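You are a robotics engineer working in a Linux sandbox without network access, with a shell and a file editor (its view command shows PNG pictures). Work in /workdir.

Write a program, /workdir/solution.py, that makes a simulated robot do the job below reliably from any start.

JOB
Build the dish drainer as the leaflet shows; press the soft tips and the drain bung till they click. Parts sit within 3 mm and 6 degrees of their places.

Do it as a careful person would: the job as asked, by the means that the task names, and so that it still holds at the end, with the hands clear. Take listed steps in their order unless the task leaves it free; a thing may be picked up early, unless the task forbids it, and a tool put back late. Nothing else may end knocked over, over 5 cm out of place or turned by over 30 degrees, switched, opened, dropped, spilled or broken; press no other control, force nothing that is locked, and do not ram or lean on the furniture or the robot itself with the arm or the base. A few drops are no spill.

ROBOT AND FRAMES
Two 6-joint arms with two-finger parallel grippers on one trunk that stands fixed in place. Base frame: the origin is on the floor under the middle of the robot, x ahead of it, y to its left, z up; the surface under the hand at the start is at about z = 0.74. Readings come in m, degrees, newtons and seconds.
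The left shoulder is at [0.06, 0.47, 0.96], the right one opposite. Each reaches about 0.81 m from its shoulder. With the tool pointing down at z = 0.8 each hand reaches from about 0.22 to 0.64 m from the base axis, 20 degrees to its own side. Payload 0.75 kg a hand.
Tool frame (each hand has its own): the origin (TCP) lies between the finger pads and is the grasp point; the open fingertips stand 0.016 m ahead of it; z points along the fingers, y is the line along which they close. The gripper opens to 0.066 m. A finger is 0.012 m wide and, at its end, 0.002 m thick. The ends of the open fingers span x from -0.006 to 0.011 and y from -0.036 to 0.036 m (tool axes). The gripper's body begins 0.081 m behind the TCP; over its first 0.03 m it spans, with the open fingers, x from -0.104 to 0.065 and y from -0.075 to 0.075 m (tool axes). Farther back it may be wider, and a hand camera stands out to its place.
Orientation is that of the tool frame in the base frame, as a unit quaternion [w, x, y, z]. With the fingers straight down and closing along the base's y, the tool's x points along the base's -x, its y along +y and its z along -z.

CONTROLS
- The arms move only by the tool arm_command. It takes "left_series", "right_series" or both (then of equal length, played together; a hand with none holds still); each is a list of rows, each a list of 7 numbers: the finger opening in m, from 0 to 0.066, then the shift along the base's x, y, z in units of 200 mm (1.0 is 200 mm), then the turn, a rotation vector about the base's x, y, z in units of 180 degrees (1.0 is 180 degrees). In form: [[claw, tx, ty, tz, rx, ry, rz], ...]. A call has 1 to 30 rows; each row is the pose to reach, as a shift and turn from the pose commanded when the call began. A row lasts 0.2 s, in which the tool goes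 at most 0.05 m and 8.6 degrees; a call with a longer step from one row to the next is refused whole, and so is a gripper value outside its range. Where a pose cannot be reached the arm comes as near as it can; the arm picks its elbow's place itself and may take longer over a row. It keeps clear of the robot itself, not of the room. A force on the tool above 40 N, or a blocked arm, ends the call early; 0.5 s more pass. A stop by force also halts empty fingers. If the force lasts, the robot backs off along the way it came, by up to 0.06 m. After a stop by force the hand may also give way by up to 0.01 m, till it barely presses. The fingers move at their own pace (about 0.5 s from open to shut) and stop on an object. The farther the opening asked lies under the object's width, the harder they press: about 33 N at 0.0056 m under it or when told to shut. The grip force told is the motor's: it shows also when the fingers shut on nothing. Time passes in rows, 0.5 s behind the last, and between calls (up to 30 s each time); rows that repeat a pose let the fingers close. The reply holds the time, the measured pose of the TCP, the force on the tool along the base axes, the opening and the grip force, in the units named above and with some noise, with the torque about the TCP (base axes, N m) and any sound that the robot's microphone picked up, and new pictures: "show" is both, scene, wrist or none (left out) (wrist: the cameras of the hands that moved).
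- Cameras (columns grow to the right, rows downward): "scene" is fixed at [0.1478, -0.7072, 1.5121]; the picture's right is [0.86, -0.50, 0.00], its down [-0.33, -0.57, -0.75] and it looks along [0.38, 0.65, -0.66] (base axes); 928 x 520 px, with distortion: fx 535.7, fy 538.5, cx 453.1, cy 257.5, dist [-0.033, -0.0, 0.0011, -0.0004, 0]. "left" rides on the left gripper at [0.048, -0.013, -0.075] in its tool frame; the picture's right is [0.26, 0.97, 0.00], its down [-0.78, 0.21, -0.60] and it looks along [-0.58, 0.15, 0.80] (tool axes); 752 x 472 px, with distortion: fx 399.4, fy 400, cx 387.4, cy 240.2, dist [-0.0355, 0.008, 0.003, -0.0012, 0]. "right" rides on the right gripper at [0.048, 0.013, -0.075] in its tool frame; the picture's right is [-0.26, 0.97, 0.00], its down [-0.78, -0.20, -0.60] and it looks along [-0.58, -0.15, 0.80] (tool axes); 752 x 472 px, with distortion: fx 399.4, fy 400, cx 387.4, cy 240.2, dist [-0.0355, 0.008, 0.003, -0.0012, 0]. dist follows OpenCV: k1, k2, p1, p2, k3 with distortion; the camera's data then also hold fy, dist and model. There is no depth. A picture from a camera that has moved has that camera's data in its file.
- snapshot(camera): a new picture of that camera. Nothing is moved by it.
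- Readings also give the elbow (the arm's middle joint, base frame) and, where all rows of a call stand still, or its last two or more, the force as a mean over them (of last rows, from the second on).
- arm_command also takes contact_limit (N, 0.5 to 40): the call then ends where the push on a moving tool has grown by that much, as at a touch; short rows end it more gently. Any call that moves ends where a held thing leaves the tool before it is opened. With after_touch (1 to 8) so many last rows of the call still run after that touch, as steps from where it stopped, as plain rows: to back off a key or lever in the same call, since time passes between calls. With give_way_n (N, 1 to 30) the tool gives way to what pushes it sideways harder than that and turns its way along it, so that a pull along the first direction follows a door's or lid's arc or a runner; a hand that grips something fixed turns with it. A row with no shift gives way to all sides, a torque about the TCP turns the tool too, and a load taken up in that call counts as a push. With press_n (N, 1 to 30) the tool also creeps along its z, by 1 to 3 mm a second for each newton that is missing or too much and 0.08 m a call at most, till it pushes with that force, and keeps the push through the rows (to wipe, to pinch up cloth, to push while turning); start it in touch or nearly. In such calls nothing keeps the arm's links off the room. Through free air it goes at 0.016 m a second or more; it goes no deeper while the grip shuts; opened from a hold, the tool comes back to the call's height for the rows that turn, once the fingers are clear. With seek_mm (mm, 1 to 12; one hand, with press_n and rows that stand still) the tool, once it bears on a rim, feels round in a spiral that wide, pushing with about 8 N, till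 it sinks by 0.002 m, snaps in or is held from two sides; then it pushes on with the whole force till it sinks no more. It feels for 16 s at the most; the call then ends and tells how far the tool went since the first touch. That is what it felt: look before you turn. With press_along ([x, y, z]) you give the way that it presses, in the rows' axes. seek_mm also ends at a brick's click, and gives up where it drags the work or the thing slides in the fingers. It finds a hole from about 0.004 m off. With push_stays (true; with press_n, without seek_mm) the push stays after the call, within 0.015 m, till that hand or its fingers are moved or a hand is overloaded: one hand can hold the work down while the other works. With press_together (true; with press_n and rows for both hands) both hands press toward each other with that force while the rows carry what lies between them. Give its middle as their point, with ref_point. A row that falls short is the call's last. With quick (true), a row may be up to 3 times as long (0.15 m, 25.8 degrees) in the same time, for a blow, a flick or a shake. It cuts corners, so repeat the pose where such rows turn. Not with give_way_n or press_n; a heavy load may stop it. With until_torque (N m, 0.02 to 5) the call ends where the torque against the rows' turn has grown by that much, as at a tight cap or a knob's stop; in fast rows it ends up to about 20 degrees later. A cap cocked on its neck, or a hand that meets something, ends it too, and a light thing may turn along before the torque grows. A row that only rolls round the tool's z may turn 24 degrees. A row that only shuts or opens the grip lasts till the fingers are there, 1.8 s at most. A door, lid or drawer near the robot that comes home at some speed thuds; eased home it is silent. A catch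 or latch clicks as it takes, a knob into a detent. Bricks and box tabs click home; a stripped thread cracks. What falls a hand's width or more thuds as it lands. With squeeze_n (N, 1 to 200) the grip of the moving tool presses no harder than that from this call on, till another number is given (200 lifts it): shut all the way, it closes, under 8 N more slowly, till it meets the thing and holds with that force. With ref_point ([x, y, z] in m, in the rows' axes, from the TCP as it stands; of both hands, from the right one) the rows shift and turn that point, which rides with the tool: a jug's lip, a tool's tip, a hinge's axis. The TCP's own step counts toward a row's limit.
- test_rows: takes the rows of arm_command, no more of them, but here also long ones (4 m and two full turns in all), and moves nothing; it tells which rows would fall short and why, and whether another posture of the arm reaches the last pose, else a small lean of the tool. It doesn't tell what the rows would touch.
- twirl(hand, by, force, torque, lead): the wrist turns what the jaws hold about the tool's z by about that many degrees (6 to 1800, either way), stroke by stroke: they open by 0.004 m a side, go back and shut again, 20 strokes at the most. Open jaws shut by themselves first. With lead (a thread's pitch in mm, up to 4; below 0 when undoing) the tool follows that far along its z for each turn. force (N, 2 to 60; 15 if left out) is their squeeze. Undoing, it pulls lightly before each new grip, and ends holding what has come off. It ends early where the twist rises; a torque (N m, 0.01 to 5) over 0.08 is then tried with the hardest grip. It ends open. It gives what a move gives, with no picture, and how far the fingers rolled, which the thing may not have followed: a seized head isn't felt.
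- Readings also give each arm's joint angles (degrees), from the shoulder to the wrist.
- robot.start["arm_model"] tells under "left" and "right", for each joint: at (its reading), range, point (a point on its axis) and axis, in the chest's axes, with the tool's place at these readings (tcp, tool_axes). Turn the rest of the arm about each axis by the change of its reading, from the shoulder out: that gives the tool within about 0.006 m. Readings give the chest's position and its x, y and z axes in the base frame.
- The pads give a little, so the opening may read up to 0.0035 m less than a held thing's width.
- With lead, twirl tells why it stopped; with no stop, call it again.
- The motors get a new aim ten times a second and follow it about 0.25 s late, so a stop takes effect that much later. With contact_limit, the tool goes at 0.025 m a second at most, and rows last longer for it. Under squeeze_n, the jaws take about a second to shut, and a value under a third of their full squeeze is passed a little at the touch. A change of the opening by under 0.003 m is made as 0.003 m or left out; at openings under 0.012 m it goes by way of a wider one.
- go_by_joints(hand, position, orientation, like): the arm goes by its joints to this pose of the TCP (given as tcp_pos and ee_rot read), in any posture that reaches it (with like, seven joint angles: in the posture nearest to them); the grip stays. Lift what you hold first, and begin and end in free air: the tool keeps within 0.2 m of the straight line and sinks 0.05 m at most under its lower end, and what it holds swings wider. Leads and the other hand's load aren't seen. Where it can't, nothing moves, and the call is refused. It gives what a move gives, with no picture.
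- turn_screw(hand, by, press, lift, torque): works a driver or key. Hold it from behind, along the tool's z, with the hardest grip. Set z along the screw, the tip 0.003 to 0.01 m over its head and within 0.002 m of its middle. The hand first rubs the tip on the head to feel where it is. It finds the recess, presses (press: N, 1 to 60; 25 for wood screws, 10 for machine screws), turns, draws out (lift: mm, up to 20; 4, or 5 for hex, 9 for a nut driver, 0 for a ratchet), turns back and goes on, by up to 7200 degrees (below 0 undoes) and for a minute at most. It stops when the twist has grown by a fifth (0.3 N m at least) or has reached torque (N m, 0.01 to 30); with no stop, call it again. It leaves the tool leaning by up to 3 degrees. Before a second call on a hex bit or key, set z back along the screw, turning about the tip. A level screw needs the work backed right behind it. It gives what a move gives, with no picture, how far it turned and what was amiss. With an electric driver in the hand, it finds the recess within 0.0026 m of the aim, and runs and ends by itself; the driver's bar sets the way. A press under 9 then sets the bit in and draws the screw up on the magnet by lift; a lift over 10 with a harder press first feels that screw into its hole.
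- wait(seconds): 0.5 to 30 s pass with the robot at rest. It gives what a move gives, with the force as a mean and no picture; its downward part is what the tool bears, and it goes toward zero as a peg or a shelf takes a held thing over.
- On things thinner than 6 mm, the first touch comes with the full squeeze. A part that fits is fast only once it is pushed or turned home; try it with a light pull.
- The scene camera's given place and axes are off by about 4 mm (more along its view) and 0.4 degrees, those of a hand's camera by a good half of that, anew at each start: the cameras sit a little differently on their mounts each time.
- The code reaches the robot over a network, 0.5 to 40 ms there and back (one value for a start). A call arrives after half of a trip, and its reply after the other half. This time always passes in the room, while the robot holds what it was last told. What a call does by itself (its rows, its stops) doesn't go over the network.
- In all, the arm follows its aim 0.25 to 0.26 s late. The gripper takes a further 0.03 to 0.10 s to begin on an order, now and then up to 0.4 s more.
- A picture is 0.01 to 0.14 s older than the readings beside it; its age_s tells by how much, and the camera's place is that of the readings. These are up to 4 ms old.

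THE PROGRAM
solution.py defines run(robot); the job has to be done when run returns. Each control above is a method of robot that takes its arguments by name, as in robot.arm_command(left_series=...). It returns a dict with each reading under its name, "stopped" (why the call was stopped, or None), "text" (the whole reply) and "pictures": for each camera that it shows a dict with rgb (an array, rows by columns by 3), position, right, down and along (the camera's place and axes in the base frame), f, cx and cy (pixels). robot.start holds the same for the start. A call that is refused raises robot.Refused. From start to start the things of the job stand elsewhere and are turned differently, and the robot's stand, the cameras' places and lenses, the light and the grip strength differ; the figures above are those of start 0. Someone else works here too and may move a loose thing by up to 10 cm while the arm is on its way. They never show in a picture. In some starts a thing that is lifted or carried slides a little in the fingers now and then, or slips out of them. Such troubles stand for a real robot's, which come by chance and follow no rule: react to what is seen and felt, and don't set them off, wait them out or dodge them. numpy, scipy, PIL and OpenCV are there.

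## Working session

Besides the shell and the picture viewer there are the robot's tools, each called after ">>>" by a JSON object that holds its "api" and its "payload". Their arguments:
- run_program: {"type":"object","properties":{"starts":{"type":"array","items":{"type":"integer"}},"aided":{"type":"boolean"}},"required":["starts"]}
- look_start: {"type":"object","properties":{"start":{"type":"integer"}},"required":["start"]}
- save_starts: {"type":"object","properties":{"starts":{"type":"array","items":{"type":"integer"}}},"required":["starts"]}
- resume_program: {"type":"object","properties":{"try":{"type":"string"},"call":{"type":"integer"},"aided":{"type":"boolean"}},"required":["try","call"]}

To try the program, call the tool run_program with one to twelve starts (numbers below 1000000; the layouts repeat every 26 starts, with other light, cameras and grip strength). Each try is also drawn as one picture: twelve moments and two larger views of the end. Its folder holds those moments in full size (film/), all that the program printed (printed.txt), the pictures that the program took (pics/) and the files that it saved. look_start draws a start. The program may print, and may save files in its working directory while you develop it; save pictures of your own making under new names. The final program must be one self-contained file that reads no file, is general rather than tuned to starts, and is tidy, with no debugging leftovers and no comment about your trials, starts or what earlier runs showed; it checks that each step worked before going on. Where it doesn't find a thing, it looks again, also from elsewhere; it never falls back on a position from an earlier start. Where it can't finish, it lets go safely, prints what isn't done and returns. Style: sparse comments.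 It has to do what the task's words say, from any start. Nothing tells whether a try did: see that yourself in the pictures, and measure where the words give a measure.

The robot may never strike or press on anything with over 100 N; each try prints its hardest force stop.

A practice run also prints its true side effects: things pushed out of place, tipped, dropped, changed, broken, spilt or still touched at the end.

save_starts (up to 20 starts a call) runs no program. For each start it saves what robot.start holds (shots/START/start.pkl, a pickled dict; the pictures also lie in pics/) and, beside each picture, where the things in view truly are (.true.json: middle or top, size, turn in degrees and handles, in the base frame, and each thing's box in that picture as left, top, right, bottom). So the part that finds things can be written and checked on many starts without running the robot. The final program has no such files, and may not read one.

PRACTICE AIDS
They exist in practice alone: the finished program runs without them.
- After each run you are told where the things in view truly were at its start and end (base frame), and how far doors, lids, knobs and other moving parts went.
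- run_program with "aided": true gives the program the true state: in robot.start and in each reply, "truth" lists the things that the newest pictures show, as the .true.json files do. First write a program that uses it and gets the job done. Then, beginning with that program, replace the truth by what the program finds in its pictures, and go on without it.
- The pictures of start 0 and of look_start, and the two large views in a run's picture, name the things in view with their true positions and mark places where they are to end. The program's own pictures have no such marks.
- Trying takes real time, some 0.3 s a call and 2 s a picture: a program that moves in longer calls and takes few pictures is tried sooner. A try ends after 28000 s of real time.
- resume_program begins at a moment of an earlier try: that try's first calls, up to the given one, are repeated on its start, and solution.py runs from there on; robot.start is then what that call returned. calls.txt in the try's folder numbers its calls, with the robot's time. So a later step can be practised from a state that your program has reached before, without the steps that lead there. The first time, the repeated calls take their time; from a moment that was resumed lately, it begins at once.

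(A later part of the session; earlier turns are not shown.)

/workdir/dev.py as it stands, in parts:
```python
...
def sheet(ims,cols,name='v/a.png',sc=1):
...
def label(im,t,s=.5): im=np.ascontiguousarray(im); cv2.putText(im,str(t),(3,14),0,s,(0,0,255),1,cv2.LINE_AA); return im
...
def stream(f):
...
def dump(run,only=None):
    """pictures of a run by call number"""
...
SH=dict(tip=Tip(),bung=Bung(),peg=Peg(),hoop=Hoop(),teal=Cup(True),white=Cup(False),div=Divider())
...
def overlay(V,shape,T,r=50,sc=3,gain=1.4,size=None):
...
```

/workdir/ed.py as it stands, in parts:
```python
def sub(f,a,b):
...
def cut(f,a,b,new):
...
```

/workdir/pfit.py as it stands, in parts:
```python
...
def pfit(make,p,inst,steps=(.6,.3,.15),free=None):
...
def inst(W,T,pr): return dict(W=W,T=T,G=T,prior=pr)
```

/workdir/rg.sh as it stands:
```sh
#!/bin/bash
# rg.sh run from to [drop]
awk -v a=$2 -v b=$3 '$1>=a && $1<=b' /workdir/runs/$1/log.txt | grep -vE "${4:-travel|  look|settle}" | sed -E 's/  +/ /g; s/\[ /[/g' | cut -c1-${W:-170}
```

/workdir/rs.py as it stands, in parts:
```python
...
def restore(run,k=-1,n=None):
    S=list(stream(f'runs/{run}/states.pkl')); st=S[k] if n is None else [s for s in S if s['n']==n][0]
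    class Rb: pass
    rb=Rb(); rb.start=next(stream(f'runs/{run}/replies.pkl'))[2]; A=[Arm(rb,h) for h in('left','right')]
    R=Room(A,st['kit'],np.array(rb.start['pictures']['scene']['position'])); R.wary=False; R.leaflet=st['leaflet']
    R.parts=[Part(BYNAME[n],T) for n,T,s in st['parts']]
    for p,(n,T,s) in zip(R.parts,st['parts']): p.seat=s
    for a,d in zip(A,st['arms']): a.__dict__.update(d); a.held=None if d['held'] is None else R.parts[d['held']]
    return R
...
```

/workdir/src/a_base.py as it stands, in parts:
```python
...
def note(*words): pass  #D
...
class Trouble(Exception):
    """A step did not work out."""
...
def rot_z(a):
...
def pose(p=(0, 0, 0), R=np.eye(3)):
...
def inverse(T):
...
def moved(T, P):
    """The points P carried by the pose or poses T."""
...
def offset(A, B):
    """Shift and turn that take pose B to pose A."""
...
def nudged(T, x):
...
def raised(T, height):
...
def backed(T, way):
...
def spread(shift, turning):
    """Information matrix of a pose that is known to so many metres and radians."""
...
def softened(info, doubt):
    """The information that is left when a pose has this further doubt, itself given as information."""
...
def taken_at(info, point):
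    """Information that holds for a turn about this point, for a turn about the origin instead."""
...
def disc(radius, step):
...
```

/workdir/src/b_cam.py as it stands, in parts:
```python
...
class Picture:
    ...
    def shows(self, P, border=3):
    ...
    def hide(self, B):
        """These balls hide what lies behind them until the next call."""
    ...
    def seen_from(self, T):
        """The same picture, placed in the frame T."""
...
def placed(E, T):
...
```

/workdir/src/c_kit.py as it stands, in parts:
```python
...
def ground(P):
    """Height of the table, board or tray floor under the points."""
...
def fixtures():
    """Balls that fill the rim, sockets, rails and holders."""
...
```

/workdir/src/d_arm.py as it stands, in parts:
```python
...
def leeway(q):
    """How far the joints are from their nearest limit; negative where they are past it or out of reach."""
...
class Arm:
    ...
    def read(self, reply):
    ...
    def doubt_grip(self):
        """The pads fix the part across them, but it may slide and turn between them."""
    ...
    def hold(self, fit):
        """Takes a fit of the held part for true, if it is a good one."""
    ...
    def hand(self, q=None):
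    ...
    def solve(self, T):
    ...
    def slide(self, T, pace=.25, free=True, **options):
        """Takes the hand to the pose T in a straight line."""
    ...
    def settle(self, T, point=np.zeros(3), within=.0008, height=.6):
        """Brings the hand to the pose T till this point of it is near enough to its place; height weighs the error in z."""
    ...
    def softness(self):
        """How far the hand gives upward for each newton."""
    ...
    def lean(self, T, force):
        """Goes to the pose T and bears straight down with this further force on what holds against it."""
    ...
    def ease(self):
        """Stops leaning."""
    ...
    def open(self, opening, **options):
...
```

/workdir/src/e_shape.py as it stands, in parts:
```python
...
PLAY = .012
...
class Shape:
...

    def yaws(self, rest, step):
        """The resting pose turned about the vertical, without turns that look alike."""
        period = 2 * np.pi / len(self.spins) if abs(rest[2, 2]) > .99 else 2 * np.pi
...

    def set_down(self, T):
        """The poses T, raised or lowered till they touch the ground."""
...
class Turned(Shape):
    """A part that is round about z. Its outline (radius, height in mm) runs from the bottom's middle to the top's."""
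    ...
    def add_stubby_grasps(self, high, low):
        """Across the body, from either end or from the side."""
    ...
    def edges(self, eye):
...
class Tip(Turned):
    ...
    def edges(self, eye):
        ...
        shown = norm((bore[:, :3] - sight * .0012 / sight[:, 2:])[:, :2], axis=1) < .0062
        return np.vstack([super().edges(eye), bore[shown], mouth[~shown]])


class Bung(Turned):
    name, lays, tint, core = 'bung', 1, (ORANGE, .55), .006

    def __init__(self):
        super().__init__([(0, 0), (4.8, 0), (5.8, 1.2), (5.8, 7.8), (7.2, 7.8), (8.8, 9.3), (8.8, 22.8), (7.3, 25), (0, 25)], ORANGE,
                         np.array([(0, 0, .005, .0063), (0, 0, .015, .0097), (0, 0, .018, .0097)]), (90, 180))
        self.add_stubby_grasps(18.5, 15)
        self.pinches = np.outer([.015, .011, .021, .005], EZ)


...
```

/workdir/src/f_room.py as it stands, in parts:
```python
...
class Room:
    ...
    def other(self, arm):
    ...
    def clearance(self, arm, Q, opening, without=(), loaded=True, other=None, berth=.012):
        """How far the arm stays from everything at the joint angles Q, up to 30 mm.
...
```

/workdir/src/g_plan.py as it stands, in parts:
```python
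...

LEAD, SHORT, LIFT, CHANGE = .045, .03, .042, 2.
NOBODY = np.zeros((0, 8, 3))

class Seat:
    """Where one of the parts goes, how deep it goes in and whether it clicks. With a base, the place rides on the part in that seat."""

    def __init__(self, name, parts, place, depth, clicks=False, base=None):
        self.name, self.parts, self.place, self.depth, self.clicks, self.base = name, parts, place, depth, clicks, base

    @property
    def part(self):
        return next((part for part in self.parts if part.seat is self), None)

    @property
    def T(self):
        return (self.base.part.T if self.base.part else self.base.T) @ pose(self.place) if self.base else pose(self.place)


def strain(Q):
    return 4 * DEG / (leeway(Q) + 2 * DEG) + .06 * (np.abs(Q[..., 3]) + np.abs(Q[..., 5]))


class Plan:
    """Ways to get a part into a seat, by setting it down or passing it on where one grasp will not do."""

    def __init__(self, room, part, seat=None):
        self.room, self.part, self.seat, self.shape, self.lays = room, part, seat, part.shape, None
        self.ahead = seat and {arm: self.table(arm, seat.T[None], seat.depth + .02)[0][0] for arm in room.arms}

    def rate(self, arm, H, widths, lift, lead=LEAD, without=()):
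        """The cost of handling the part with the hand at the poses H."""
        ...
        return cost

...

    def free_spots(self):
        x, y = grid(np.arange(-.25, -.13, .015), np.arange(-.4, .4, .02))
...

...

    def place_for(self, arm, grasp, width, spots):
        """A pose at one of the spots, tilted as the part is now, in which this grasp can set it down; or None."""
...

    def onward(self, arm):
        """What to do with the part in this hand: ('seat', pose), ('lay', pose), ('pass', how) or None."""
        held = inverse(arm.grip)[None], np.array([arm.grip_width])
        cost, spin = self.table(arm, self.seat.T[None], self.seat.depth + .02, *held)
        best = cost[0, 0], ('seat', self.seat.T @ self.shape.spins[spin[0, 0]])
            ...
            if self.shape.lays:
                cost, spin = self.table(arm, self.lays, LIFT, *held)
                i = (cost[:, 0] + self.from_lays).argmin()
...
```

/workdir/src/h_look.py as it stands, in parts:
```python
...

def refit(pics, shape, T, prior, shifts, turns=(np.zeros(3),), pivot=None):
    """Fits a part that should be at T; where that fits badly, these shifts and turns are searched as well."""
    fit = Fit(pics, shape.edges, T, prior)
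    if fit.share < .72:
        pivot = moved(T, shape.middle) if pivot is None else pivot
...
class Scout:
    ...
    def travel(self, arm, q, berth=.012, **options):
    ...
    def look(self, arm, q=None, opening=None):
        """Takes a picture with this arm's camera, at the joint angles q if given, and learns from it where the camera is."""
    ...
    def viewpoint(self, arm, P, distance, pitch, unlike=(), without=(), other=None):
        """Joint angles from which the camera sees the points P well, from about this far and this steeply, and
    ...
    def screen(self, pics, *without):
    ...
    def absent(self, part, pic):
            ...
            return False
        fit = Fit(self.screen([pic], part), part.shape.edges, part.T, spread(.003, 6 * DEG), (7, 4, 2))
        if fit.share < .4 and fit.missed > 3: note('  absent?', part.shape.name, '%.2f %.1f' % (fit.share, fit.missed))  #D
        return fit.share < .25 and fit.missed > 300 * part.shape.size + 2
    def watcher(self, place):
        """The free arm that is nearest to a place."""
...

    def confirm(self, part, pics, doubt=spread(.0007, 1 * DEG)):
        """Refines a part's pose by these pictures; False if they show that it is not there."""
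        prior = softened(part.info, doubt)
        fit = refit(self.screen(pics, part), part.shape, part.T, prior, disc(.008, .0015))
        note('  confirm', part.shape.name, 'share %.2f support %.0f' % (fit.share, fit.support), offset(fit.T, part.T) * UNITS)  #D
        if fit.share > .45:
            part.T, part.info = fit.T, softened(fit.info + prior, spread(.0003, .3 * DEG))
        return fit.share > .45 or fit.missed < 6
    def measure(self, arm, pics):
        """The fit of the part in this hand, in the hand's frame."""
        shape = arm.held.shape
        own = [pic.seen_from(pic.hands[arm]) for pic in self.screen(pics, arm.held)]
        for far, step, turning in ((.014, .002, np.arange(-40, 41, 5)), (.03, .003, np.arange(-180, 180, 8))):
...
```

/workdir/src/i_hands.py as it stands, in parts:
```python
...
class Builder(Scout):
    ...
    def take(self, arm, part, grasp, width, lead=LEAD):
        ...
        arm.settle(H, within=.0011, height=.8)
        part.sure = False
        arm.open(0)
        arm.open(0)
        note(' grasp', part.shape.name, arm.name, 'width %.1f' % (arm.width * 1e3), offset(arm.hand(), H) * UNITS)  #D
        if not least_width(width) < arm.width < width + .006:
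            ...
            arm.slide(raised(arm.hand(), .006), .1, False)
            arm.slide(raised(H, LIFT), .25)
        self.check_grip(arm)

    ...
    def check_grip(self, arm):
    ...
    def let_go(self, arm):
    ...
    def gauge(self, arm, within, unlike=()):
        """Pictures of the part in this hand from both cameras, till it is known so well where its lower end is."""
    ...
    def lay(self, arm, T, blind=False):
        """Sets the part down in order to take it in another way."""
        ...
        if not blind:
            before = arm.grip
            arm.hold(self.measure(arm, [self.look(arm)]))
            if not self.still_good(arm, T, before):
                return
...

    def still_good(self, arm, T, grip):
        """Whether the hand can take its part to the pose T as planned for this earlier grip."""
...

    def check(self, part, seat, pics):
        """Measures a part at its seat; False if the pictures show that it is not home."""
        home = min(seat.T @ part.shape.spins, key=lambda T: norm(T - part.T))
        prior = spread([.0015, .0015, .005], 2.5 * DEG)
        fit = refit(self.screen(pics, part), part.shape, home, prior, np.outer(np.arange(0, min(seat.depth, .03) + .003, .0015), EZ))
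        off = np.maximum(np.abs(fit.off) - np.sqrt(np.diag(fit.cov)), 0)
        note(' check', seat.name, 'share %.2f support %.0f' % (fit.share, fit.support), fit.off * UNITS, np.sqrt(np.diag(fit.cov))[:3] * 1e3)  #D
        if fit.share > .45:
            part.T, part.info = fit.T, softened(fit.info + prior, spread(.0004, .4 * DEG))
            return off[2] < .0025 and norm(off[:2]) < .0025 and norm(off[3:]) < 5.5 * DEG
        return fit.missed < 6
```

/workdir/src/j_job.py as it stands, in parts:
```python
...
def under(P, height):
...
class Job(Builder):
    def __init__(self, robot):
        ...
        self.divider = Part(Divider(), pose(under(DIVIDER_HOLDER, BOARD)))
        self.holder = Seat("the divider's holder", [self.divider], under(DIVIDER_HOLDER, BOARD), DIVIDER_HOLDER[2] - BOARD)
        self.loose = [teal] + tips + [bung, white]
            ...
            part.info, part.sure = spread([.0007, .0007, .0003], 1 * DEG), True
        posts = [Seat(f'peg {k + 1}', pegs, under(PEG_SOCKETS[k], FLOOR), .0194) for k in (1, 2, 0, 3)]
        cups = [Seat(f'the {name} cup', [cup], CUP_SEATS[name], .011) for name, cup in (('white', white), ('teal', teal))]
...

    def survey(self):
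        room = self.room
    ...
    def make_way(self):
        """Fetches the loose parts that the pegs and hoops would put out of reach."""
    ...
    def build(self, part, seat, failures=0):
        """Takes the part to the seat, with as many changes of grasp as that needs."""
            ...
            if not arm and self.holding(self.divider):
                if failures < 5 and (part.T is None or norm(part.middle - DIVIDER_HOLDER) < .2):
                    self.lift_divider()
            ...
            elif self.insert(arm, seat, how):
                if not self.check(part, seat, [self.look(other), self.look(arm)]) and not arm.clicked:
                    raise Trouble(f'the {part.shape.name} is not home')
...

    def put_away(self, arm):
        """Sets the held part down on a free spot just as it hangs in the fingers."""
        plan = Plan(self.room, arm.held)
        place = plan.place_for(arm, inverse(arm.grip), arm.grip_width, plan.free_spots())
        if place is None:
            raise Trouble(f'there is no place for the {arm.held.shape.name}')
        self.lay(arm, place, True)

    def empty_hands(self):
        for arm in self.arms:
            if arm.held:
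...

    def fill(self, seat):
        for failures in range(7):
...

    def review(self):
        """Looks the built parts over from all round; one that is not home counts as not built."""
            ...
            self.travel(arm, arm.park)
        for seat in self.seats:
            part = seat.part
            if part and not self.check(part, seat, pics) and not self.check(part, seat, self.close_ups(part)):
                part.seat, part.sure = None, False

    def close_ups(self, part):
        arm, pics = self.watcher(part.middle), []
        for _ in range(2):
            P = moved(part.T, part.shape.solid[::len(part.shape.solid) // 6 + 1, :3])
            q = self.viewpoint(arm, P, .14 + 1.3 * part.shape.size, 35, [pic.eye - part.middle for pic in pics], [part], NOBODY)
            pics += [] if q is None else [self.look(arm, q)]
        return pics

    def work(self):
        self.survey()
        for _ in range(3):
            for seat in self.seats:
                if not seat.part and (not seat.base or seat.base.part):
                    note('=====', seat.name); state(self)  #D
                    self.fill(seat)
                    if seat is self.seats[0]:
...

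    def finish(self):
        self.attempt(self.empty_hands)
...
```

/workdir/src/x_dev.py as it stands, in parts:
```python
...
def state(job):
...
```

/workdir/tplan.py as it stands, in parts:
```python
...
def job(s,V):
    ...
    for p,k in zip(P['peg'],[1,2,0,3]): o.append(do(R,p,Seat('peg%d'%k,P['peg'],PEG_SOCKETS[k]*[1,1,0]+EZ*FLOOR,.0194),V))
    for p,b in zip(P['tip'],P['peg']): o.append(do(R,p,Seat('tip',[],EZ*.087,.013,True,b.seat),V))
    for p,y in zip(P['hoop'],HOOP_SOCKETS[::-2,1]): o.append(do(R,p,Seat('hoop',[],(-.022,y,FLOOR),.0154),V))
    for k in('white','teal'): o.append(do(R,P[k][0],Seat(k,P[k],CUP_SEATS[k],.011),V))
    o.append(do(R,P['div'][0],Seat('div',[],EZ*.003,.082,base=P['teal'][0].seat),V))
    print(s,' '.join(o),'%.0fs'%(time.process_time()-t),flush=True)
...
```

View /workdir/v/a.png

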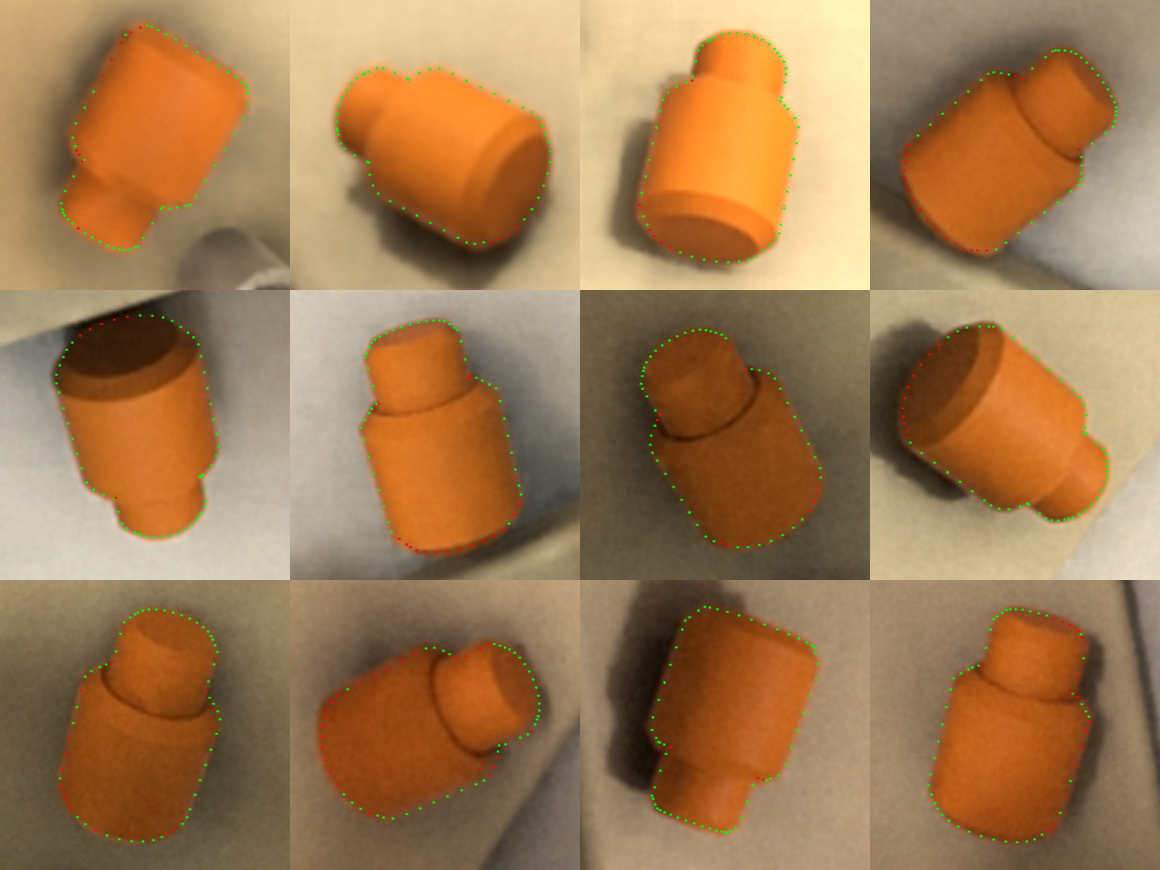

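```bash
cd /workdir; cat > t.py <<'E'
from pfit import *
from rs import *
I=[]
for s in (8,10,3,2,0,1):
    txt=open(f'runs/018_start{s}/log.txt').read().split('\n')
    L=[int(l.split()[0]) for l in txt if 'inspect bung' in l]; K=[int(l.split()[0]) for l in txt if 'check the drain' in l]
    D=dump(f'018_start{s}',[L[0]-1,L[0],L[0]-2,K[0],K[0]-1,K[-1],K[-1]-1,K[-1]-2])
    for p in D.values(): p.hide(fixtures())
    V=[p for n,p in D.items() if n<=L[0]][-2:]; T=V[-1].parts[16][1]
    I.append(inst(V,Fit(V,SH['bung'].edges,T,spread(.01,.2)).T,spread(.01,.2)))
    T=pose(under(DRAIN,FLOOR))
    V=[p for n,p in D.items() if n>L[0] and p.shows(T[:3,3]+EZ*.015) and norm(p.eye-T[:3,3])<.22]
    I.append(inst(V,T,spread([.001,.001,.005],.005)))
def make(p):
    return Turned([(0,0),(p['r']-1,0),(p['r'],1.2),(p['r'],p['s']),(p['R']-p['c1'],p['s']),(p['R'],p['s']+p['c1']),(p['R'],p['L']-p['c2']),(p['R']-p['c3'],p['L']),(0,p['L'])],ORANGE,SH['bung'].solid,(90,180))
p=pfit(make,dict(r=5.8,s=7.8,R=8.8,c1=1.6,L=25,c2=2.2,c3=1.5),I,(.4,.2))
print([np.round(i['T'][:3,3]*1e3,1) for i in I[1::2]])
E
time python3 t.py
```

```text
-0.63 {'r': 5.8, 's': 6.2, 'R': 8.8, 'c1': 1.6, 'L': 25.8, 'c2': 1.4, 'c3': 1.5} [np.float64(0.86), np.float64(0.83), np.float64(0.83), np.float64(0.77), np.float64(0.89), np.float64(0.85), np.float64(0.87), np.float64(0.89), np.float64(0.89), np.float64(0.82), np.float64(0.0), np.float64(0.86)]
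-0.633 {'r': 5.8, 's': 6.0, 'R': 8.8, 'c1': 1.6, 'L': 25.8, 'c2': 1.4, 'c3': 1.5} [np.float64(0.85), np.float64(0.81), np.float64(0.84), np.float64(0.77), np.float64(0.87), np.float64(0.85), np.float64(0.85), np.float64(0.89), np.float64(0.88), np.float64(0.82), np.float64(0.0), np.float64(0.85)]
[array([ -76.7, -108.2,   19.7]), array([ -76.9, -108. ,   19.8]), array([ -77. , -108. ,   19.6]), array([ -77.1, -108. ,   19.4]), array([ -77. , -107.9,   19.8]), array([ -76.6, -107.8,   19.5])]
real	0m14.776s
user	0m14.256s
sys	0m0.248s
```

```bash
cd /workdir; python3 - <<'E'
s=open('t.py').read()
s=s.replace("(p['R']-p['c1'],p['s'])","(p['r']+p['k'],p['s']+.01)").replace("dict(r=5.8,s=7.8,R=8.8,c1=1.6,L=25,c2=2.2,c3=1.5)","dict(r=5.8,s=6.2,R=8.8,c1=2.2,k=.4,L=25.8,c2=1.6,c3=1.5)").replace("(.4,.2)","(.4,.2,.1)")
open('t.py','w').write(s)
E
python3 t.py | sed 's/np.float64//g'
```

```text
-0.633 {'r': 5.8, 's': 5.4, 'R': 8.8, 'c1': 2.2, 'k': 0.8, 'L': 25.8, 'c2': 1.6, 'c3': 1.5} [(0.87), (0.82), (0.86), (0.77), (0.89), (0.86), (0.84), (0.9), (0.9), (0.82), (0.0), (0.85)]
-0.634 {'r': 5.8, 's': 5.2, 'R': 8.8, 'c1': 2.4, 'k': 0.8, 'L': 25.8, 'c2': 1.6, 'c3': 1.5} [(0.87), (0.81), (0.86), (0.79), (0.89), (0.85), (0.83), (0.89), (0.87), (0.8), (0.0), (0.86)]
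-0.648 {'r': 5.8, 's': 5.3, 'R': 8.9, 'c1': 2.6, 'k': 0.7, 'L': 25.8, 'c2': 1.7, 'c3': 1.5} [(0.86), (0.81), (0.86), (0.83), (0.9), (0.92), (0.82), (0.95), (0.9), (0.81), (0.0), (0.88)]
[array([ -76.7, -108.1,   19.7]), array([ -77. , -108. ,   19.8]), array([ -77. , -108. ,   19.5]), array([ -77.1, -108. ,   19.5]), array([ -77.2, -107.9,   19.7]), array([ -76.6, -107.8,   19.4])]
```

```bash
cd /workdir; ./rg.sh 018_start1 222 246; grep -h "measure tip 1\|measure bung 1" runs/018*/log.txt | sed -E 's/  +/ /g' | cut -c1-120; cat > t.py <<'E'
from rs import *
D=dump('018_start1',range(224,252)); ims=[]
for n,p in D.items():
    k=p.held.get(p.name,12); T=p.parts[k][1]
    if T is None: continue
    ims+=[label(i,n) for i in overlay([p],SH['tip'],T,r=70,sc=2)]
sheet(ims,4)
E
python3 t.py
```

```text
223 416| check peg 4 share 0.92 support 160 [-0.5 -0.11 -0.2 -0.17 0.28 0.04] [0.24 0.21 0.1 ]
223 416| ===== the tip on peg 2
227 431| inspect tip [-150.12 -65.14 11.62] [-0.59 -0.28 -0.76] share 0.94 rival 0.54 1
227 431| PICK tip left 7.2 [-62.43 57.67 54.6 13.8 52.84 -82.63] [0.82 0. 0.57] [-9.02 -2.42 -2.7 ]
230 443| confirm tip share 0.93 support 49 [0.17 -0.01 -0.17 0.1 0.47 -0.9 ]
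234 449| grasp tip left width 14.1 [1.13 -0.6 -0.13 -0.14 0.03 -0. ]
236 452| NEXT lay 5.5
238 457| measure tip 1 share 0.65 support 16 [-2.91 0.6 5.73 -0.44 -6.43 0.36] [0.43 0.39 0.88]
240 461| lay tip left [-1.46 0.38 -0.78 -0.06 -0.02 -0.19]
244 466| PICK tip left 1.9 [-47.86 32.64 104.86 -1.06 42.38 52.49] [-1. 0. -0.] [-10.14 -2.72 12.5 ]
246 474| confirm tip share 0.16 support 9 [7.6 -2.05 -0.02 0.82 -0.19 -2.99]
246 474| TROUBLE the tip is not where it was
568 814| measure tip 1 share 0.63 support 15 [ 0.3 0.25 0.09 -0.06 -0.21 0.09] [0.32 0.23 0.62]
660 989| measure tip 1 share 0.78 support 16 [ -4.43 -0.72 8.86 -0.06 -15.08 -0.36] [0.75 0.43 1.05]
717 1103| measure tip 1 share 0.61 support 12 [ 0.21 0.18 0.03 -0.4 -0.18 0.21] [0.37 0.23 0.56]
41 126| measure bung 1 share 0.96 support 17 [-0.32 -0.34 0.07 0.31 0.95 0.34] [0.7 0.57 0.89]
238 457| measure tip 1 share 0.65 support 16 [-2.91 0.6 5.73 -0.44 -6.43 0.36] [0.43 0.39 0.88]
332 648| measure tip 1 share 0.54 support 21 [-0.11 -0.46 1.78 -0.04 0.18 -0.98] [0.39 0.21 0.91]
39 103| measure bung 1 share 0.98 support 32 [-0.66 0.03 -1.24 -0.01 -0.47 0.02] [0.24 0.22 1.05]
338 622| measure tip 1 share 0.75 support 9 [-0.26 0.35 0.07 -0.32 -0.41 0.07] [0.49 0.51 1.14]
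623 906| measure tip 1 share 0.67 support 6 [-4.51 -0.4 4.04 0.28 -3.82 -0.17] [0.56 0.51 1.28]
35 98| measure bung 1 share 0.92 support 37 [ 2.41 0.37 -0.17 0.1 -2. 0.78] [0.14 0.16 0.85]
237 429| measure tip 1 share 1.00 support 14 [ 0.88 -0.04 -0.54 -0.32 2.09 -0.01] [0.25 0.26 0.96]
322 581| measure tip 1 share 0.60 support 6 [-0.78 0.27 0.13 -0.21 -1. 0.06] [0.5 0.51 1.18]
289 529| measure tip 1 share 0.67 support 8 [-0.54 0.24 1.26 -0.18 -2.58 0.08] [0.47 0.5 1.21]
```

View /workdir/v/a.png

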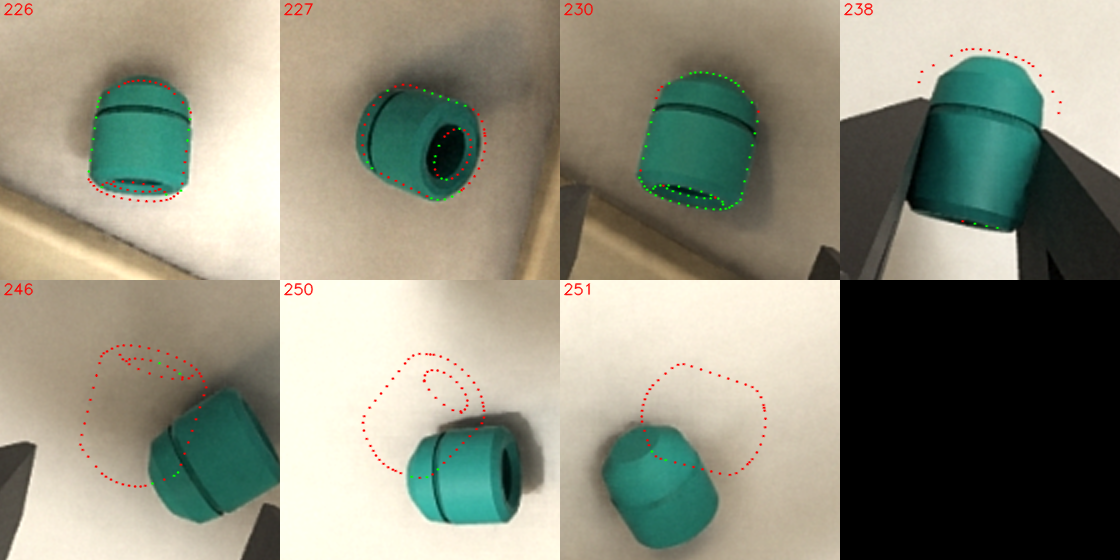

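```bash
cd /workdir; cat > t.py <<'E'
from rs import *
def squashed(shape,grip,s):
    S=np.eye(3)+(s-1)*np.outer(grip[1,:3],grip[1,:3]); twin=copy.copy(shape)
    twin.edges=lambda eye: placed(shape.edges(np.linalg.solve(S,eye)),pose(R=S))
    return twin
for st in (0,1,2,3):
    run=f'018_start{st}'; R=list(stream(f'runs/{run}/replies.pkl'))
    L=[(int(l.split()[0]),int(l.split()[4])) for l in open(f'runs/{run}/log.txt') if 'measure tip' in l]
    L=[l for l in L if l[1]<=2]
    D=dump(run,{n-k for n,_ in L for k in range(3)})
    for n,k in L:
        V=[D[m] for m in sorted(D) if m<=n][-k:]; nm=list(V[-1].held)[0]; i=V[-1].held[nm]
        w=R[n][2][nm+'_width']; G=inverse(V[-1].hands[nm])@V[-1].parts[i][1]
        own=[p.seen_from(p.hands[nm]) for p in V]
        pr=taken_at(spread([.002,.0008,.002],np.array([2,5,2])*DEG),EZ*.008-G[:3,3]); out=[]
        for s in (1,.9,.85,.8,.75):
            f=Fit(own,squashed(SH['tip'],G,s).edges,G,pr); out.append('%.2f(%4.1f)'%(f.share,norm(f.off[:3])*1e3))
        print(st,n,k,w,*out)
E
python3 t.py
```

```text
0 563 2 0.0141 0.53( 1.7) 0.73( 1.0) 0.80( 0.9) 0.87( 0.8) 0.71( 1.0)
0 568 1 0.0141 0.64( 0.4) 0.74( 1.2) 1.00( 3.1) 1.00( 1.5) 0.90( 2.1)
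0 589 2 0.0141 0.61( 1.5) 0.74( 1.4) 0.75( 1.5) 0.95( 1.4) 0.86( 1.4)
0 624 2 0.0139 0.55( 1.0) 0.69( 1.3) 0.77( 1.0) 0.89( 0.8) 0.84( 0.7)
0 660 1 0.0139 0.59( 2.3) 0.77( 3.2) 1.00( 3.3) 0.97( 0.8) 0.83( 1.7)
0 681 2 0.0139 0.57( 1.2) 0.69( 1.2) 0.90( 1.1) 0.95( 0.7) 0.90( 0.8)
0 713 2 0.0141 0.57( 2.4) 0.66( 2.0) 0.84( 2.1) 0.92( 1.6) 0.81( 1.7)
0 717 1 0.0141 0.59( 0.3) 0.78( 0.9) 1.00( 1.7) 1.00( 1.3) 0.85( 1.5)
0 737 2 0.0139 0.61( 1.4) 0.72( 0.8) 0.79( 0.5) 0.85( 0.4) 0.82( 0.3)
1 238 1 0.0141 0.58( 1.8) 0.71( 1.7) 0.84( 2.1) 0.89( 1.9) 1.00( 1.0)
1 268 2 0.0141 0.65( 2.2) 0.74( 1.9) 0.85( 1.9) 0.89( 1.8) 0.85( 1.9)
1 301 2 0.0141 0.26( 0.6) 0.28( 1.1) 0.37( 0.9) 0.37( 0.8) 0.35( 0.4)
1 332 1 0.0141 0.54( 1.8) 0.78( 1.6) 0.92( 0.8) 0.91( 0.8) 0.76( 1.3)
1 352 2 0.0141 0.75( 1.6) 0.80( 1.5) 0.86( 1.5) 0.90( 1.4) 0.79( 1.6)
1 385 2 0.0141 0.58( 1.2) 0.77( 0.9) 0.93( 0.7) 0.91( 0.7) 0.75( 0.7)
2 557 2 0.0143 0.70( 1.1) 0.78( 1.5) 0.85( 1.3) 0.78( 1.2) 0.75( 1.3)
2 592 2 0.0143 0.70( 1.5) 0.78( 1.5) 0.82( 1.5) 0.78( 1.2) 0.69( 1.2)
2 623 1 0.0143 0.09( 0.7) 0.90( 3.0) 1.00( 3.3) 1.00( 2.9) 0.93( 2.7)
2 643 2 0.0178 0.91( 2.0) 0.75( 1.8) 0.65( 1.9) 0.66( 2.0) 0.59( 1.7)
2 675 2 0.0143 0.74( 1.3) 0.79( 0.9) 0.86( 0.8) 0.93( 0.8) 0.84( 0.8)
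3 237 1 0.0174 1.00( 1.0) 0.73( 1.4) 0.63( 1.9) 0.49( 1.6) 0.57( 1.7)
3 255 2 0.0138 0.65( 1.4) 0.69( 1.4) 0.75( 1.5) 0.75( 1.7) 0.70( 1.6)
3 293 2 0.0177 0.81( 1.2) 0.62( 1.4) 0.56( 1.2) 0.47( 0.6) 0.52( 1.5)
3 322 1 0.0138 0.64( 0.8) 1.00( 0.6) 1.00( 0.5) 1.00( 0.5) 0.79( 0.8)
3 342 2 0.014 0.63( 0.9) 0.73( 0.9) 0.97( 0.8) 0.99( 1.1) 0.87( 1.1)
3 374 2 0.014 0.72( 0.1) 0.80( 0.3) 0.85( 0.3) 0.87( 0.3) 0.85( 0.3)
```

```bash
cd /workdir; cat ed.py; python3 - <<'E'
from ed import *
f='src/e_shape.py'
sub(f,"[(0, 0), (4.8, 0), (5.8, 1.2), (5.8, 7.8), (7.2, 7.8), (8.8, 9.3), (8.8, 22.8), (7.3, 25), (0, 25)]","[(0, 0), (4.8, 0), (5.8, 1.2), (5.8, 5.5), (8.9, 8), (8.9, 24.3), (7.4, 25.9), (0, 25.9)]")
sub(f,"(0, 0, .015, .0097), (0, 0, .018, .0097)]","(0, 0, .014, .0097), (0, 0, .019, .0097)]")
sub(f,"self.add_stubby_grasps(18.5, 15)","self.add_stubby_grasps(19.5, 15)")
sub(f,'''    def yaws(self, rest, step):''','''    def squeezed(self, closing, width):
        """The shape that the part has between fingers that close along this direction to this width."""
        return self

    def yaws(self, rest, step):''')
sub(f,'''        return np.vstack([super().edges(eye), bore[shown], mouth[~shown]])
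''','''        return np.vstack([super().edges(eye), bore[shown], mouth[~shown]])

    def squeezed(self, closing, width):
        twin, S = copy.copy(self), np.eye(3) + np.clip(width / .0175 - 1, -.3, 0) * np.outer(closing, closing)
        twin.edges = lambda eye: placed(self.edges(np.linalg.solve(S, eye)), pose(R=S))
        return twin
''')

f='src/g_plan.py'
cut(f,"class Seat:","def strain",'''class Seat:
    """Where one of the parts goes, how deep it goes in, by how many degrees it can lean there and whether it clicks.
    With a base, the place rides on the part in that seat."""

    def __init__(self, name, parts, place, depth, lean, clicks=False, base=None):
        self.name, self.parts, self.place, self.depth, self.clicks, self.base = name, parts, place, depth, clicks, base
        self.info = spread([.0012, .0012, .0006], np.array([lean, lean, 4]) * DEG)

    @property
    def part(self):
        return next((part for part in self.parts if part.seat is self), None)

    @property
    def T(self):
        return (self.base.part.T if self.base.part else self.base.T) @ pose(self.place) if self.base else pose(self.place)

    def home(self, part):
        return min(self.T @ part.shape.spins, key=lambda T: norm(T - part.T))

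    def steady(self, part):
        """Draws what is known of the part's pose toward what the seat allows."""
        part.info = part.info + self.info
        part.T = nudged(part.T, np.linalg.solve(part.info, self.info @ offset(self.home(part), part.T)))


''')
cut(f,"    def rate(self","    def free_spots",'''    def rate(self, arm, H, widths, lift, lead=LEAD, without=(), held=False):
        """The cost of handling the part with the hand at the poses H. A grasp that is yet to be made needs some room to spare."""
        widths, cost = np.broadcast_to(widths, H.shape[:-2]), np.full(H.shape[:-2], np.inf)
        spare, bend = (-.001, -DEG) if held else (.0012, .5 * DEG)
        tips = H[..., 2, 3] + .015 * H[..., 2, 2] - (widths + PLAY) / 2 * np.abs(H[..., 2, 1])
        at = np.nonzero((H[..., 2, 2] < .3) & (tips > ground(H[..., :3, 3]) - .002))
        Q = arm.solve(np.stack([H[at], backed(H[at], lead), raised(H[at], lift)]))
        good = (leeway(Q) > bend).all(0) & (np.abs(Q[1:] - Q[0]) < .7).all((0, 2))
        for width in np.unique(widths[at][good]):
            own, least = np.nonzero(good & (widths[at] == width))[0], .03
            for stage, more in zip(Q, (0, .001, .001)):
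                if len(own):
                    least = np.minimum(least, self.room.clearance(arm, stage[own], min(width + PLAY, WIDE), [self.part, *without], False, NOBODY) - more)
                    own, least = own[least > spare], least[least > spare]
            cost[tuple(a[own] for a in at)] = .003 / (np.maximum(least, 0) + .001) - 2000 * np.minimum(least, 0) + strain(Q[:, own]).max(0)
        return cost

    def table(self, arm, poses, lift, held=False):
        """For each pose of the part and each grasp, or the one that it is held with: the cost of handling it there, and the best spin."""
        shape = self.shape
        grasps, widths, costs = (inverse(arm.grip)[None], np.array([arm.grip_width]), 0) if held else (shape.grasps, shape.widths, shape.costs)
        cost = self.rate(arm, poses[:, None, None] @ (shape.spins[None] @ grasps[:, None]), widths[:, None], lift, held=held)
        return cost.min(2) + costs, cost.argmin(2)

''')
cut(f,"    def place_for(self","    def onward",'''    def place_for(self, arm, grasp, width, spots, rests=None):
        """A pose at one of the spots in which this grasp can set the part down, or None. Without rests it stays tilted as it is."""
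        rests = [pose(-self.part.middle) @ self.part.T] if rests is None else rests
        turned = (pose(R=rot_z(np.arange(0, 360, 15) * DEG))[:, None] @ rests).reshape(-1, 4, 4)
        poses = self.shape.set_down((pose(spots)[:, None] @ turned).reshape(-1, 4, 4))
        for height in (0, .004, .012) if arm.held else (0,):
            cost = self.rate(arm, raised(poses, height) @ grasp, width, LIFT, SHORT, held=bool(arm.held))
            if (cost < np.inf).any():
                return raised(poses[cost.argmin()], height)
        return None

''')
sub(f,'''        held = inverse(arm.grip)[None], np.array([arm.grip_width])
        cost, spin = self.table(arm, self.seat.T[None], self.seat.depth + .02, *held)''','''        cost, spin = self.table(arm, self.seat.T[None], self.seat.depth + .02, True)''')
sub(f,"self.table(arm, self.lays, LIFT, *held)","self.table(arm, self.lays, LIFT, True)")

f='src/h_look.py'
sub(f,'''        fit = Fit(self.screen([pic], part), part.shape.edges, part.T, spread(.003, 6 * DEG), (7, 4, 2))
''','''        fit = refit(self.screen([pic], part), part.shape, part.T, spread(.003, 6 * DEG), disc(.006, .002), enough=.25)
''')
sub(f,"turns=(np.zeros(3),), pivot=None):","turns=(np.zeros(3),), pivot=None, enough=.72):")
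sub(f,"if fit.share < .72:","if fit.share < enough:")
sub(f,'''        prior = softened(part.info, doubt)
        fit = refit(self.screen(pics, part), part.shape, part.T, prior, disc(.008, .0015))''','''        part.info = softened(part.info, spread(.0007, 1 * DEG))
        if part.seat:
            part.seat.steady(part)
        fit = refit(self.screen(pics, part), part.shape, part.T, part.info, disc(.002 if part.seat else .008, .0015))''')
sub(f,"def confirm(self, part, pics, doubt=spread(.0007, 1 * DEG)):","def confirm(self, part, pics):")
sub(f,"softened(fit.info + prior, spread(.0003, .3 * DEG))","softened(fit.info + part.info, spread(.0003, .3 * DEG))")
sub(f,"        shape = arm.held.shape\n        own =","        shape = arm.held.shape.squeezed(arm.grip[1, :3], arm.width)\n        own =")

f='src/i_hands.py'
sub(f,'''        part.sure = False
        arm.open(0)
        arm.open(0)
''','''        part.sure = False
        arm.open(0, squeeze_n=SQUEEZE)
        arm.open(0)
''')
sub(f,'''            arm.slide(raised(H, LIFT), .25)
        self.check_grip(arm)''','''            for height in LIFT + np.arange(3) * .03:
                arm.slide(raised(H, height), .25)
                if self.room.clearance(arm, arm.q[None], arm.width, other=NOBODY)[0] > -.002:
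                    break
        self.check_grip(arm)''')
sub(f,'''            before = arm.grip
            arm.hold(self.measure(arm, [self.look(arm)]))
            if not self.still_good(arm, T, before):''','''            arm.hold(self.measure(arm, [self.look(arm)]))
            if not self.still_good(arm, T, .01, -.003):''')
cut(f,"    def still_good","    def check(self",'''    def still_good(self, arm, T, lift, spare=-.0015):
        """Whether the hand, gripping as it does, can take its part to the pose T from so far above."""
        Q = arm.solve(raised(T @ inverse(arm.grip), np.array([0, lift])))
        return (leeway(Q) > -2 * DEG).all() and np.abs(Q - arm.q).max() < .8 and \\
            self.room.clearance(arm, Q[:1], min(arm.grip_width + PLAY, WIDE), loaded=False, other=NOBODY)[0] > spare

    def height(self, arm, seat):
        return (inverse(seat.T) @ arm.hand() @ arm.grip)[2, 3]

    def insert(self, arm, seat, T):
        """Puts the part into its seat, turned as in T. False if it sits in the fingers otherwise than was planned for."""
        part, spin, views, aside = arm.held, inverse(seat.T) @ T, [], np.zeros(3)

        def hand_at(height):
            return seat.T @ pose(aside + EZ * height) @ spin @ inverse(arm.grip)

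        self.travel(arm, arm.solve(hand_at(seat.depth + .02)))
        for attempt in range(6):
            for _ in range(3):
                before = part.T
                pics = self.gauge(arm, .00035, views[-1:])
                if seat.base and not self.confirm(seat.base.part, pics) and not self.is_home(seat.base.part, seat.base):
                    seat.base.part.sure, seat.base.part.seat = False, None
                    raise Trouble(f'{seat.base.name} is not in its place any more')
                if not self.still_good(arm, seat.T @ spin, seat.depth + .015):
                    return False
                if norm(moved(part.T, part.shape.hull) - moved(before, part.shape.hull), axis=1).max() < .005:
                    break
                self.travel(arm, arm.solve(hand_at(seat.depth + .015)), .006)
            views.append(pics[-1].eye - part.middle)
            aside = rot_z(2.4 * attempt) @ EX * .0012 * (attempt > 1)
            arm.slide(hand_at(seat.depth + .006))
            arm.settle(hand_at(seat.depth + .004), arm.grip[:3, 3], .0007, .15)
            arm.clicked = False
            if self.sink(arm, seat, hand_at) and (seat.clicks or self.bottomed(arm, seat) or self.sink(arm, seat, hand_at) and self.bottomed(arm, seat)):
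                self.let_go(arm)
                return True
            arm.ease()
            arm.slide(raised(arm.hand(), max(seat.depth + .012 - self.height(arm, seat), .005)), .15, False)
            arm.doubt_grip()
        raise Trouble(f'the {part.shape.name} does not go in')

    def sink(self, arm, seat, hand_at):
        """Lowers the part into its seat and leans on it as far as it resists. False if it stays on the rim or sticks."""
        height, lead = self.height(arm, seat), 0
        for _ in range(30):
            force = 5.5 if height > seat.depth - .002 else 23 if seat.clicks else 11 if height > .003 else 3
            step = .003 + .3 * max(min(seat.depth - height, height), 0)
            most = max(force * arm.softness() - .003, 0)
            lead = min(lead, most)
            reply = arm.lean(hand_at(height - step - min(lead, .002)), max(lead - .002, 0) / arm.softness())
            before, height = height, self.height(arm, seat)
            note(' sink', 'step %.1f force %.1f height %.1f' % (step * 1e3, (lead + .003) / arm.softness(), height * 1e3), (inverse(seat.T) @ arm.hand() @ arm.grip)[:2, 3] * 1e3, arm.width)  #D
            self.check_grip(arm)
            if arm.clicked or reply['stopped'] or height < (-.005 if seat.clicks else .001) or lead == most and height > before - .0008:
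                break
            lead = 1.3 * max(lead + step + height - before, 0)
        return arm.clicked if seat.clicks else height < seat.depth / 3

    def bottomed(self, arm, seat):
        """Whether the part, which may have slid in the fingers, is seen to be down in its seat."""
        arm.ease()
        arm.doubt_grip()
        seen = arm.hold(self.measure(arm, [self.look(self.room.other(arm)), self.look(arm)]))
        off = moved(inverse(seat.T) @ arm.held.T, EZ * seat.depth) - EZ * seat.depth
        note(' bottomed', seen, off * 1e3)  #D
        return not seen or off[2] < seat.depth / 3 and norm(off[:2]) < .0055

''')
s=open(f).read(); s=s[:s.index("    def check(self")]+'''    def check(self, part, seat, pics):
        """Measures a part at its seat; False if the pictures show that it is not home."""
        home, prior = seat.home(part), spread([.0015, .0015, .004], 2.5 * DEG)
        heights, tilts = np.arange(0, min(seat.depth, .03) + .003, .0015), np.vstack([np.zeros(3), SIDES * 3 * DEG])
        fit = refit(self.screen(pics, part), part.shape, home, prior, np.outer(heights, EZ), tilts, home[:3, 3])
        off = offset(fit.T, home) * [1, 1, 1, 1, 1, len(part.shape.spins) < 24]
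        note(' check', seat.name, 'share %.2f support %.0f' % (fit.share, fit.support), off * UNITS, np.sqrt(np.diag(fit.cov))[:3] * 1e3)  #D
        if fit.share < .45:
            return fit.missed < 6
        part.T, part.info = fit.T, softened(fit.info + prior, spread(.0004, .4 * DEG))
        off = np.maximum(np.where(np.arange(6) == 2, off, np.abs(off)) - np.sqrt(np.diag(fit.cov)), 0) / (1 + seat.clicks)
        if off[2] > .0025 or norm(off[:2]) > .0025 or norm(off[3:]) > 5.5 * DEG:
            return False
        seat.steady(part)
        return True

    def is_home(self, part, seat, pics=None):
        """Checks a part in these pictures and, if they leave a doubt, in close views from two sides."""
        if pics and self.check(part, seat, pics):
            return True
        arm, pics = self.watcher(part.middle), []
        for _ in range(2):
            P = moved(seat.T, part.shape.solid[::len(part.shape.solid) // 6 + 1, :3])
            q = self.viewpoint(arm, P, .14 + 1.3 * part.shape.size, 35, [pic.eye - P.mean(0) for pic in pics], [part],
                               None if self.room.other(arm).held else NOBODY)
            pics += [] if q is None else [self.look(arm, q)]
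        return self.check(part, seat, pics)
'''
open(f,'w').write(s)
sub('src/g_plan.py',"LEAD, SHORT, LIFT, CHANGE = .045, .03, .042, 2.","LEAD, SHORT, LIFT, CHANGE, SQUEEZE = .045, .03, .042, 2., 40")

f='src/j_job.py'
sub(f,"DIVIDER_HOLDER[2] - BOARD)","DIVIDER_HOLDER[2] - BOARD, 2)")
cut(f,"        posts = [Seat","    def survey",'''        posts = [Seat(f'peg {k + 1}', pegs, under(PEG_SOCKETS[k], FLOOR), .0194, 1.5) for k in (1, 2, 0, 3)]
        cups = [Seat(f'the {name} cup', [cup], CUP_SEATS[name], .011, .2) for name, cup in (('white', white), ('teal', teal))]
        self.seats = [Seat('the drain bung', [bung], under(DRAIN, FLOOR + .0005), .0055, .5, True), *posts,
                      *(Seat(f'the tip on {post.name}', tips, EZ * .087, .013, 1, True, post) for post in posts),
                      *(Seat(f'hoop {k + 1}', hoops, under(HOOP_SOCKETS[2 * k:2 * k + 2], FLOOR - .0005), .016, 3) for k in range(5, -1, -1)),
                      *cups, Seat('the divider', [self.divider], EZ * .0035, .0815, 1, base=cups[1])]

''')
sub(f,'''                if failures < 5 and (part.T is None or norm(part.middle - DIVIDER_HOLDER) < .2):''','''                if failures < 5 and norm((part.former[0] if part.T is None else part.T)[:3, 3] - DIVIDER_HOLDER) < .2:''')
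sub(f,'''                if not self.check(part, seat, [self.look(other), self.look(arm)]) and not arm.clicked:''','''                if not self.is_home(part, seat, [self.look(other), self.look(arm)]):''')
cut(f,"    def put_away","    def empty_hands",'''    def put_away(self, arm):
        """Sets the held part down on a free spot, in one of its resting poses if the grip allows."""
        plan, shape = Plan(self.room, arm.held), arm.held.shape
        for rests in (np.concatenate([rest @ shape.spins for rest in shape.rests]), None):
            place = plan.place_for(arm, inverse(arm.grip), arm.grip_width, plan.free_spots(), rests)
            if place is not None:
                return self.lay(arm, place, True)
        raise Trouble(f'there is no place for the {shape.name}')

''')
cut(f,"    def fill(self","    def review",'''    def fill(self, seat, failures):
        spare = [part for part in seat.parts if not part.seat]
        held = [arm.held for arm in self.arms if arm.held in spare]
        for part in [part for part in self.loose if part.T is None and part.former][:2 * (failures < 4)]:
            self.attempt(self.locate, part)
        if held and failures % 4 == 3 and held[0].shape.lays:
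            self.empty_hands()
        self.build((held or spare[failures // 4 % len(spare):])[0], seat, failures)
        if seat is self.seats[0]:
            self.make_way()

''')
cut(f,"        for seat in self.seats:\n            part = seat.part","    def finish",'''        for seat in self.seats:
            part = seat.part
            if part and not self.is_home(part, seat, pics):
                part.seat, part.sure = None, False

    def work(self):
        """Fills the seats in the leaflet's order; one that fails time and again is left for the next round."""
        self.survey()
        for tries in (7, 4, 2):
            failures = dict.fromkeys(self.seats, 0)
            while due := [seat for seat in self.seats if not seat.part and failures[seat] < tries and (not seat.base or seat.base.part)]:
                note('=====', due[0].name); state(self)  #D
                self.attempt(self.fill, due[0], failures[due[0]])
                failures[due[0]] += 1
            self.attempt(self.empty_hands)
            self.attempt(self.review)
            if all(seat.part for seat in self.seats):
                break

''')
for f in ('tplan.py','rs.py'):
    s=open(f).read()
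    import re
    s=s.replace(",.0059)",",.0059,1)").replace(",.0194)",",.0194,1)").replace(".013,True",".013,1,True").replace(",.0154)",",.0154,1)").replace(",.011)",",.011,1)").replace(",.082,base",",.082,1,base")
    open(f,'w').write(s)
E
./mk.sh; cat > t.py <<'E'
from rs import *
for run,n in (('018_start0',52),('018_start2',33)):
    R=restore(run,n=n); a=R.arms[0]; p=a.held
    pl=Plan(R,p,Seat('b',[p],DRAIN-EZ*.0054,.0055,1,True))
    H=pl.seat.T@p.shape.spins@inverse(a.grip); Q=a.solve(H); ok=leeway(Q)>0; print(R.clearance(a,Q[ok],.03,[p],False,NOBODY)*1e3)
    t=time.time(); print(pl.onward(a)[0],pl.cost); 
    for r in (np.concatenate([r@p.shape.spins for r in p.shape.rests]),None): print(pl.place_for(a,inverse(a.grip),a.grip_width,pl.free_spots(),r)[:3,2:].T, time.time()-t)
E
python3 t.py; python3 tplan.py 0 0 1 2 9
```

```text
def sub(f,a,b):
    f='/workdir/src/'+f if '/' not in f else f
    s=open(f).read(); assert s.count(a)==1,(f,a,s.count(a)); open(f,'w').write(s.replace(a,b))
def cut(f,a,b,new):
    f='/workdir/src/'+f if '/' not in f else f
    s=open(f).read(); assert s.count(a)==1,(f,a,s.count(a)); i=s.index(a); j=s.index(b,i+1) if b else len(s); open(f,'w').write(s[:i]+new+s[j:])
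[-1.55 -1.66  1.49  3.12]
seat 1.7653209717060407
[[ 0.5   0.87  0.  ]
 [-0.2   0.15  0.01]] 0.023587703704833984
[[-0.6  -0.8   0.02]
 [-0.18  0.17  0.01]] 0.029576778411865234
0 fL3_L3 R2 R1 R4> R1 R3 R2 R5_L1 R2 L1 L1 L1 L1 L1 L1 R1 R1 L4> 7s
1 fL2_R8_R3 R2 R1 R4> R1 R7_L2 R2 R5_L1 R2 L1 L1 L1 L1 L1 L1 R1 R3_R1 L4> 14s
2 fL3_L3 R2 R1 R4> R1 R3 R2 R5_L1 R2 L1 L1 L1 L1 L1 L1 R1 R1 L4> 7s
9 fL7_L8_R3 R2 R1 R4> R1 R5_L1 R2 R5_L1 R2 L1 L1 L1 L1 L1 L1 R1 R1 L4> 10sTraceback (most recent call last):
  File "/workdir/t.py", line 5, in <module>
    H=pl.seat.T@p.shape.spins@inverse(a.grip); Q=a.solve(H); ok=leeway(Q)>0; print(R.clearance(a,Q[ok],.03,[p],False,NOBODY)*1e3)
                                                                                   ~~~~~~~~~~~^^^^^^^^^^^^^^^^^^^^^^^^^^^^^^
  File "/workdir/src/f_room.py", line 45, in clearance
    B = B[((B[:, :3] > middle.min(0) - .2) & (B[:, :3] < middle.max(0) + .2)).all(1)]
                       ~~~~~~~~~~^^^
    return umr_minimum(a, axis, None, out, keepdims, initial, where)
ValueError: zero-size array to reduction operation minimum which has no identity
```

```bash
cd /workdir; cat > t.py <<'E'
from rs import *
for run,n in (('018_start0',52),('018_start2',33)):
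    R=restore(run,n=n); a=R.arms[0]; p=a.held
    pl=Plan(R,p,Seat('b',[p],DRAIN-EZ*.0059,.0059,1,True))
    H=pl.seat.T@p.shape.spins@inverse(a.grip); Q=a.solve(H); ok=leeway(Q)>0
    if ok.any():
        for G in (H,backed(H,LEAD),raised(H,.026)): print(R.clearance(a,a.solve(G)[ok],.03,[p],False,NOBODY)*1e3, leeway(a.solve(G)[ok])/DEG)
    t=time.time(); r=pl.onward(a); print(r and r[0],pl.cost); 
    for r in (np.concatenate([r@p.shape.spins for r in p.shape.rests]),None): print(pl.place_for(a,inverse(a.grip),a.grip_width,pl.free_spots(),r)[:3,2:].T, time.time()-t)
    H=p.shape.set_down(p.former[0] if p.former else p.T)@inverse(a.grip); print(R.clearance(a,a.solve(H)[None],.03,[p],False,NOBODY)*1e3)
E
python3 t.py
```

```text
[-2.01 -2.09  1.03  2.66] [5.28 2.42 8.17 0.59]
[17.16 16.94 13.79  1.13] [14.01  3.36 12.35  9.35]
[18.24 16.97 21.63 18.25] [ 8.45  2.98 11.36  3.81]
seat 2.0402636438489203
[[ 0.5   0.87  0.  ]
 [-0.2   0.15  0.01]] 0.02622389793395996
[[-0.6  -0.8   0.02]
 [-0.18  0.17  0.01]] 0.03245115280151367
[1.19]
lay 6.973977132792141
[[ 0.71 -0.71  0.  ]
 [-0.2   0.17  0.01]] 0.6146852970123291
[[ 0.72 -0.7   0.01]
 [-0.2   0.17  0.01]] 0.6218564510345459
[1.14]
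```

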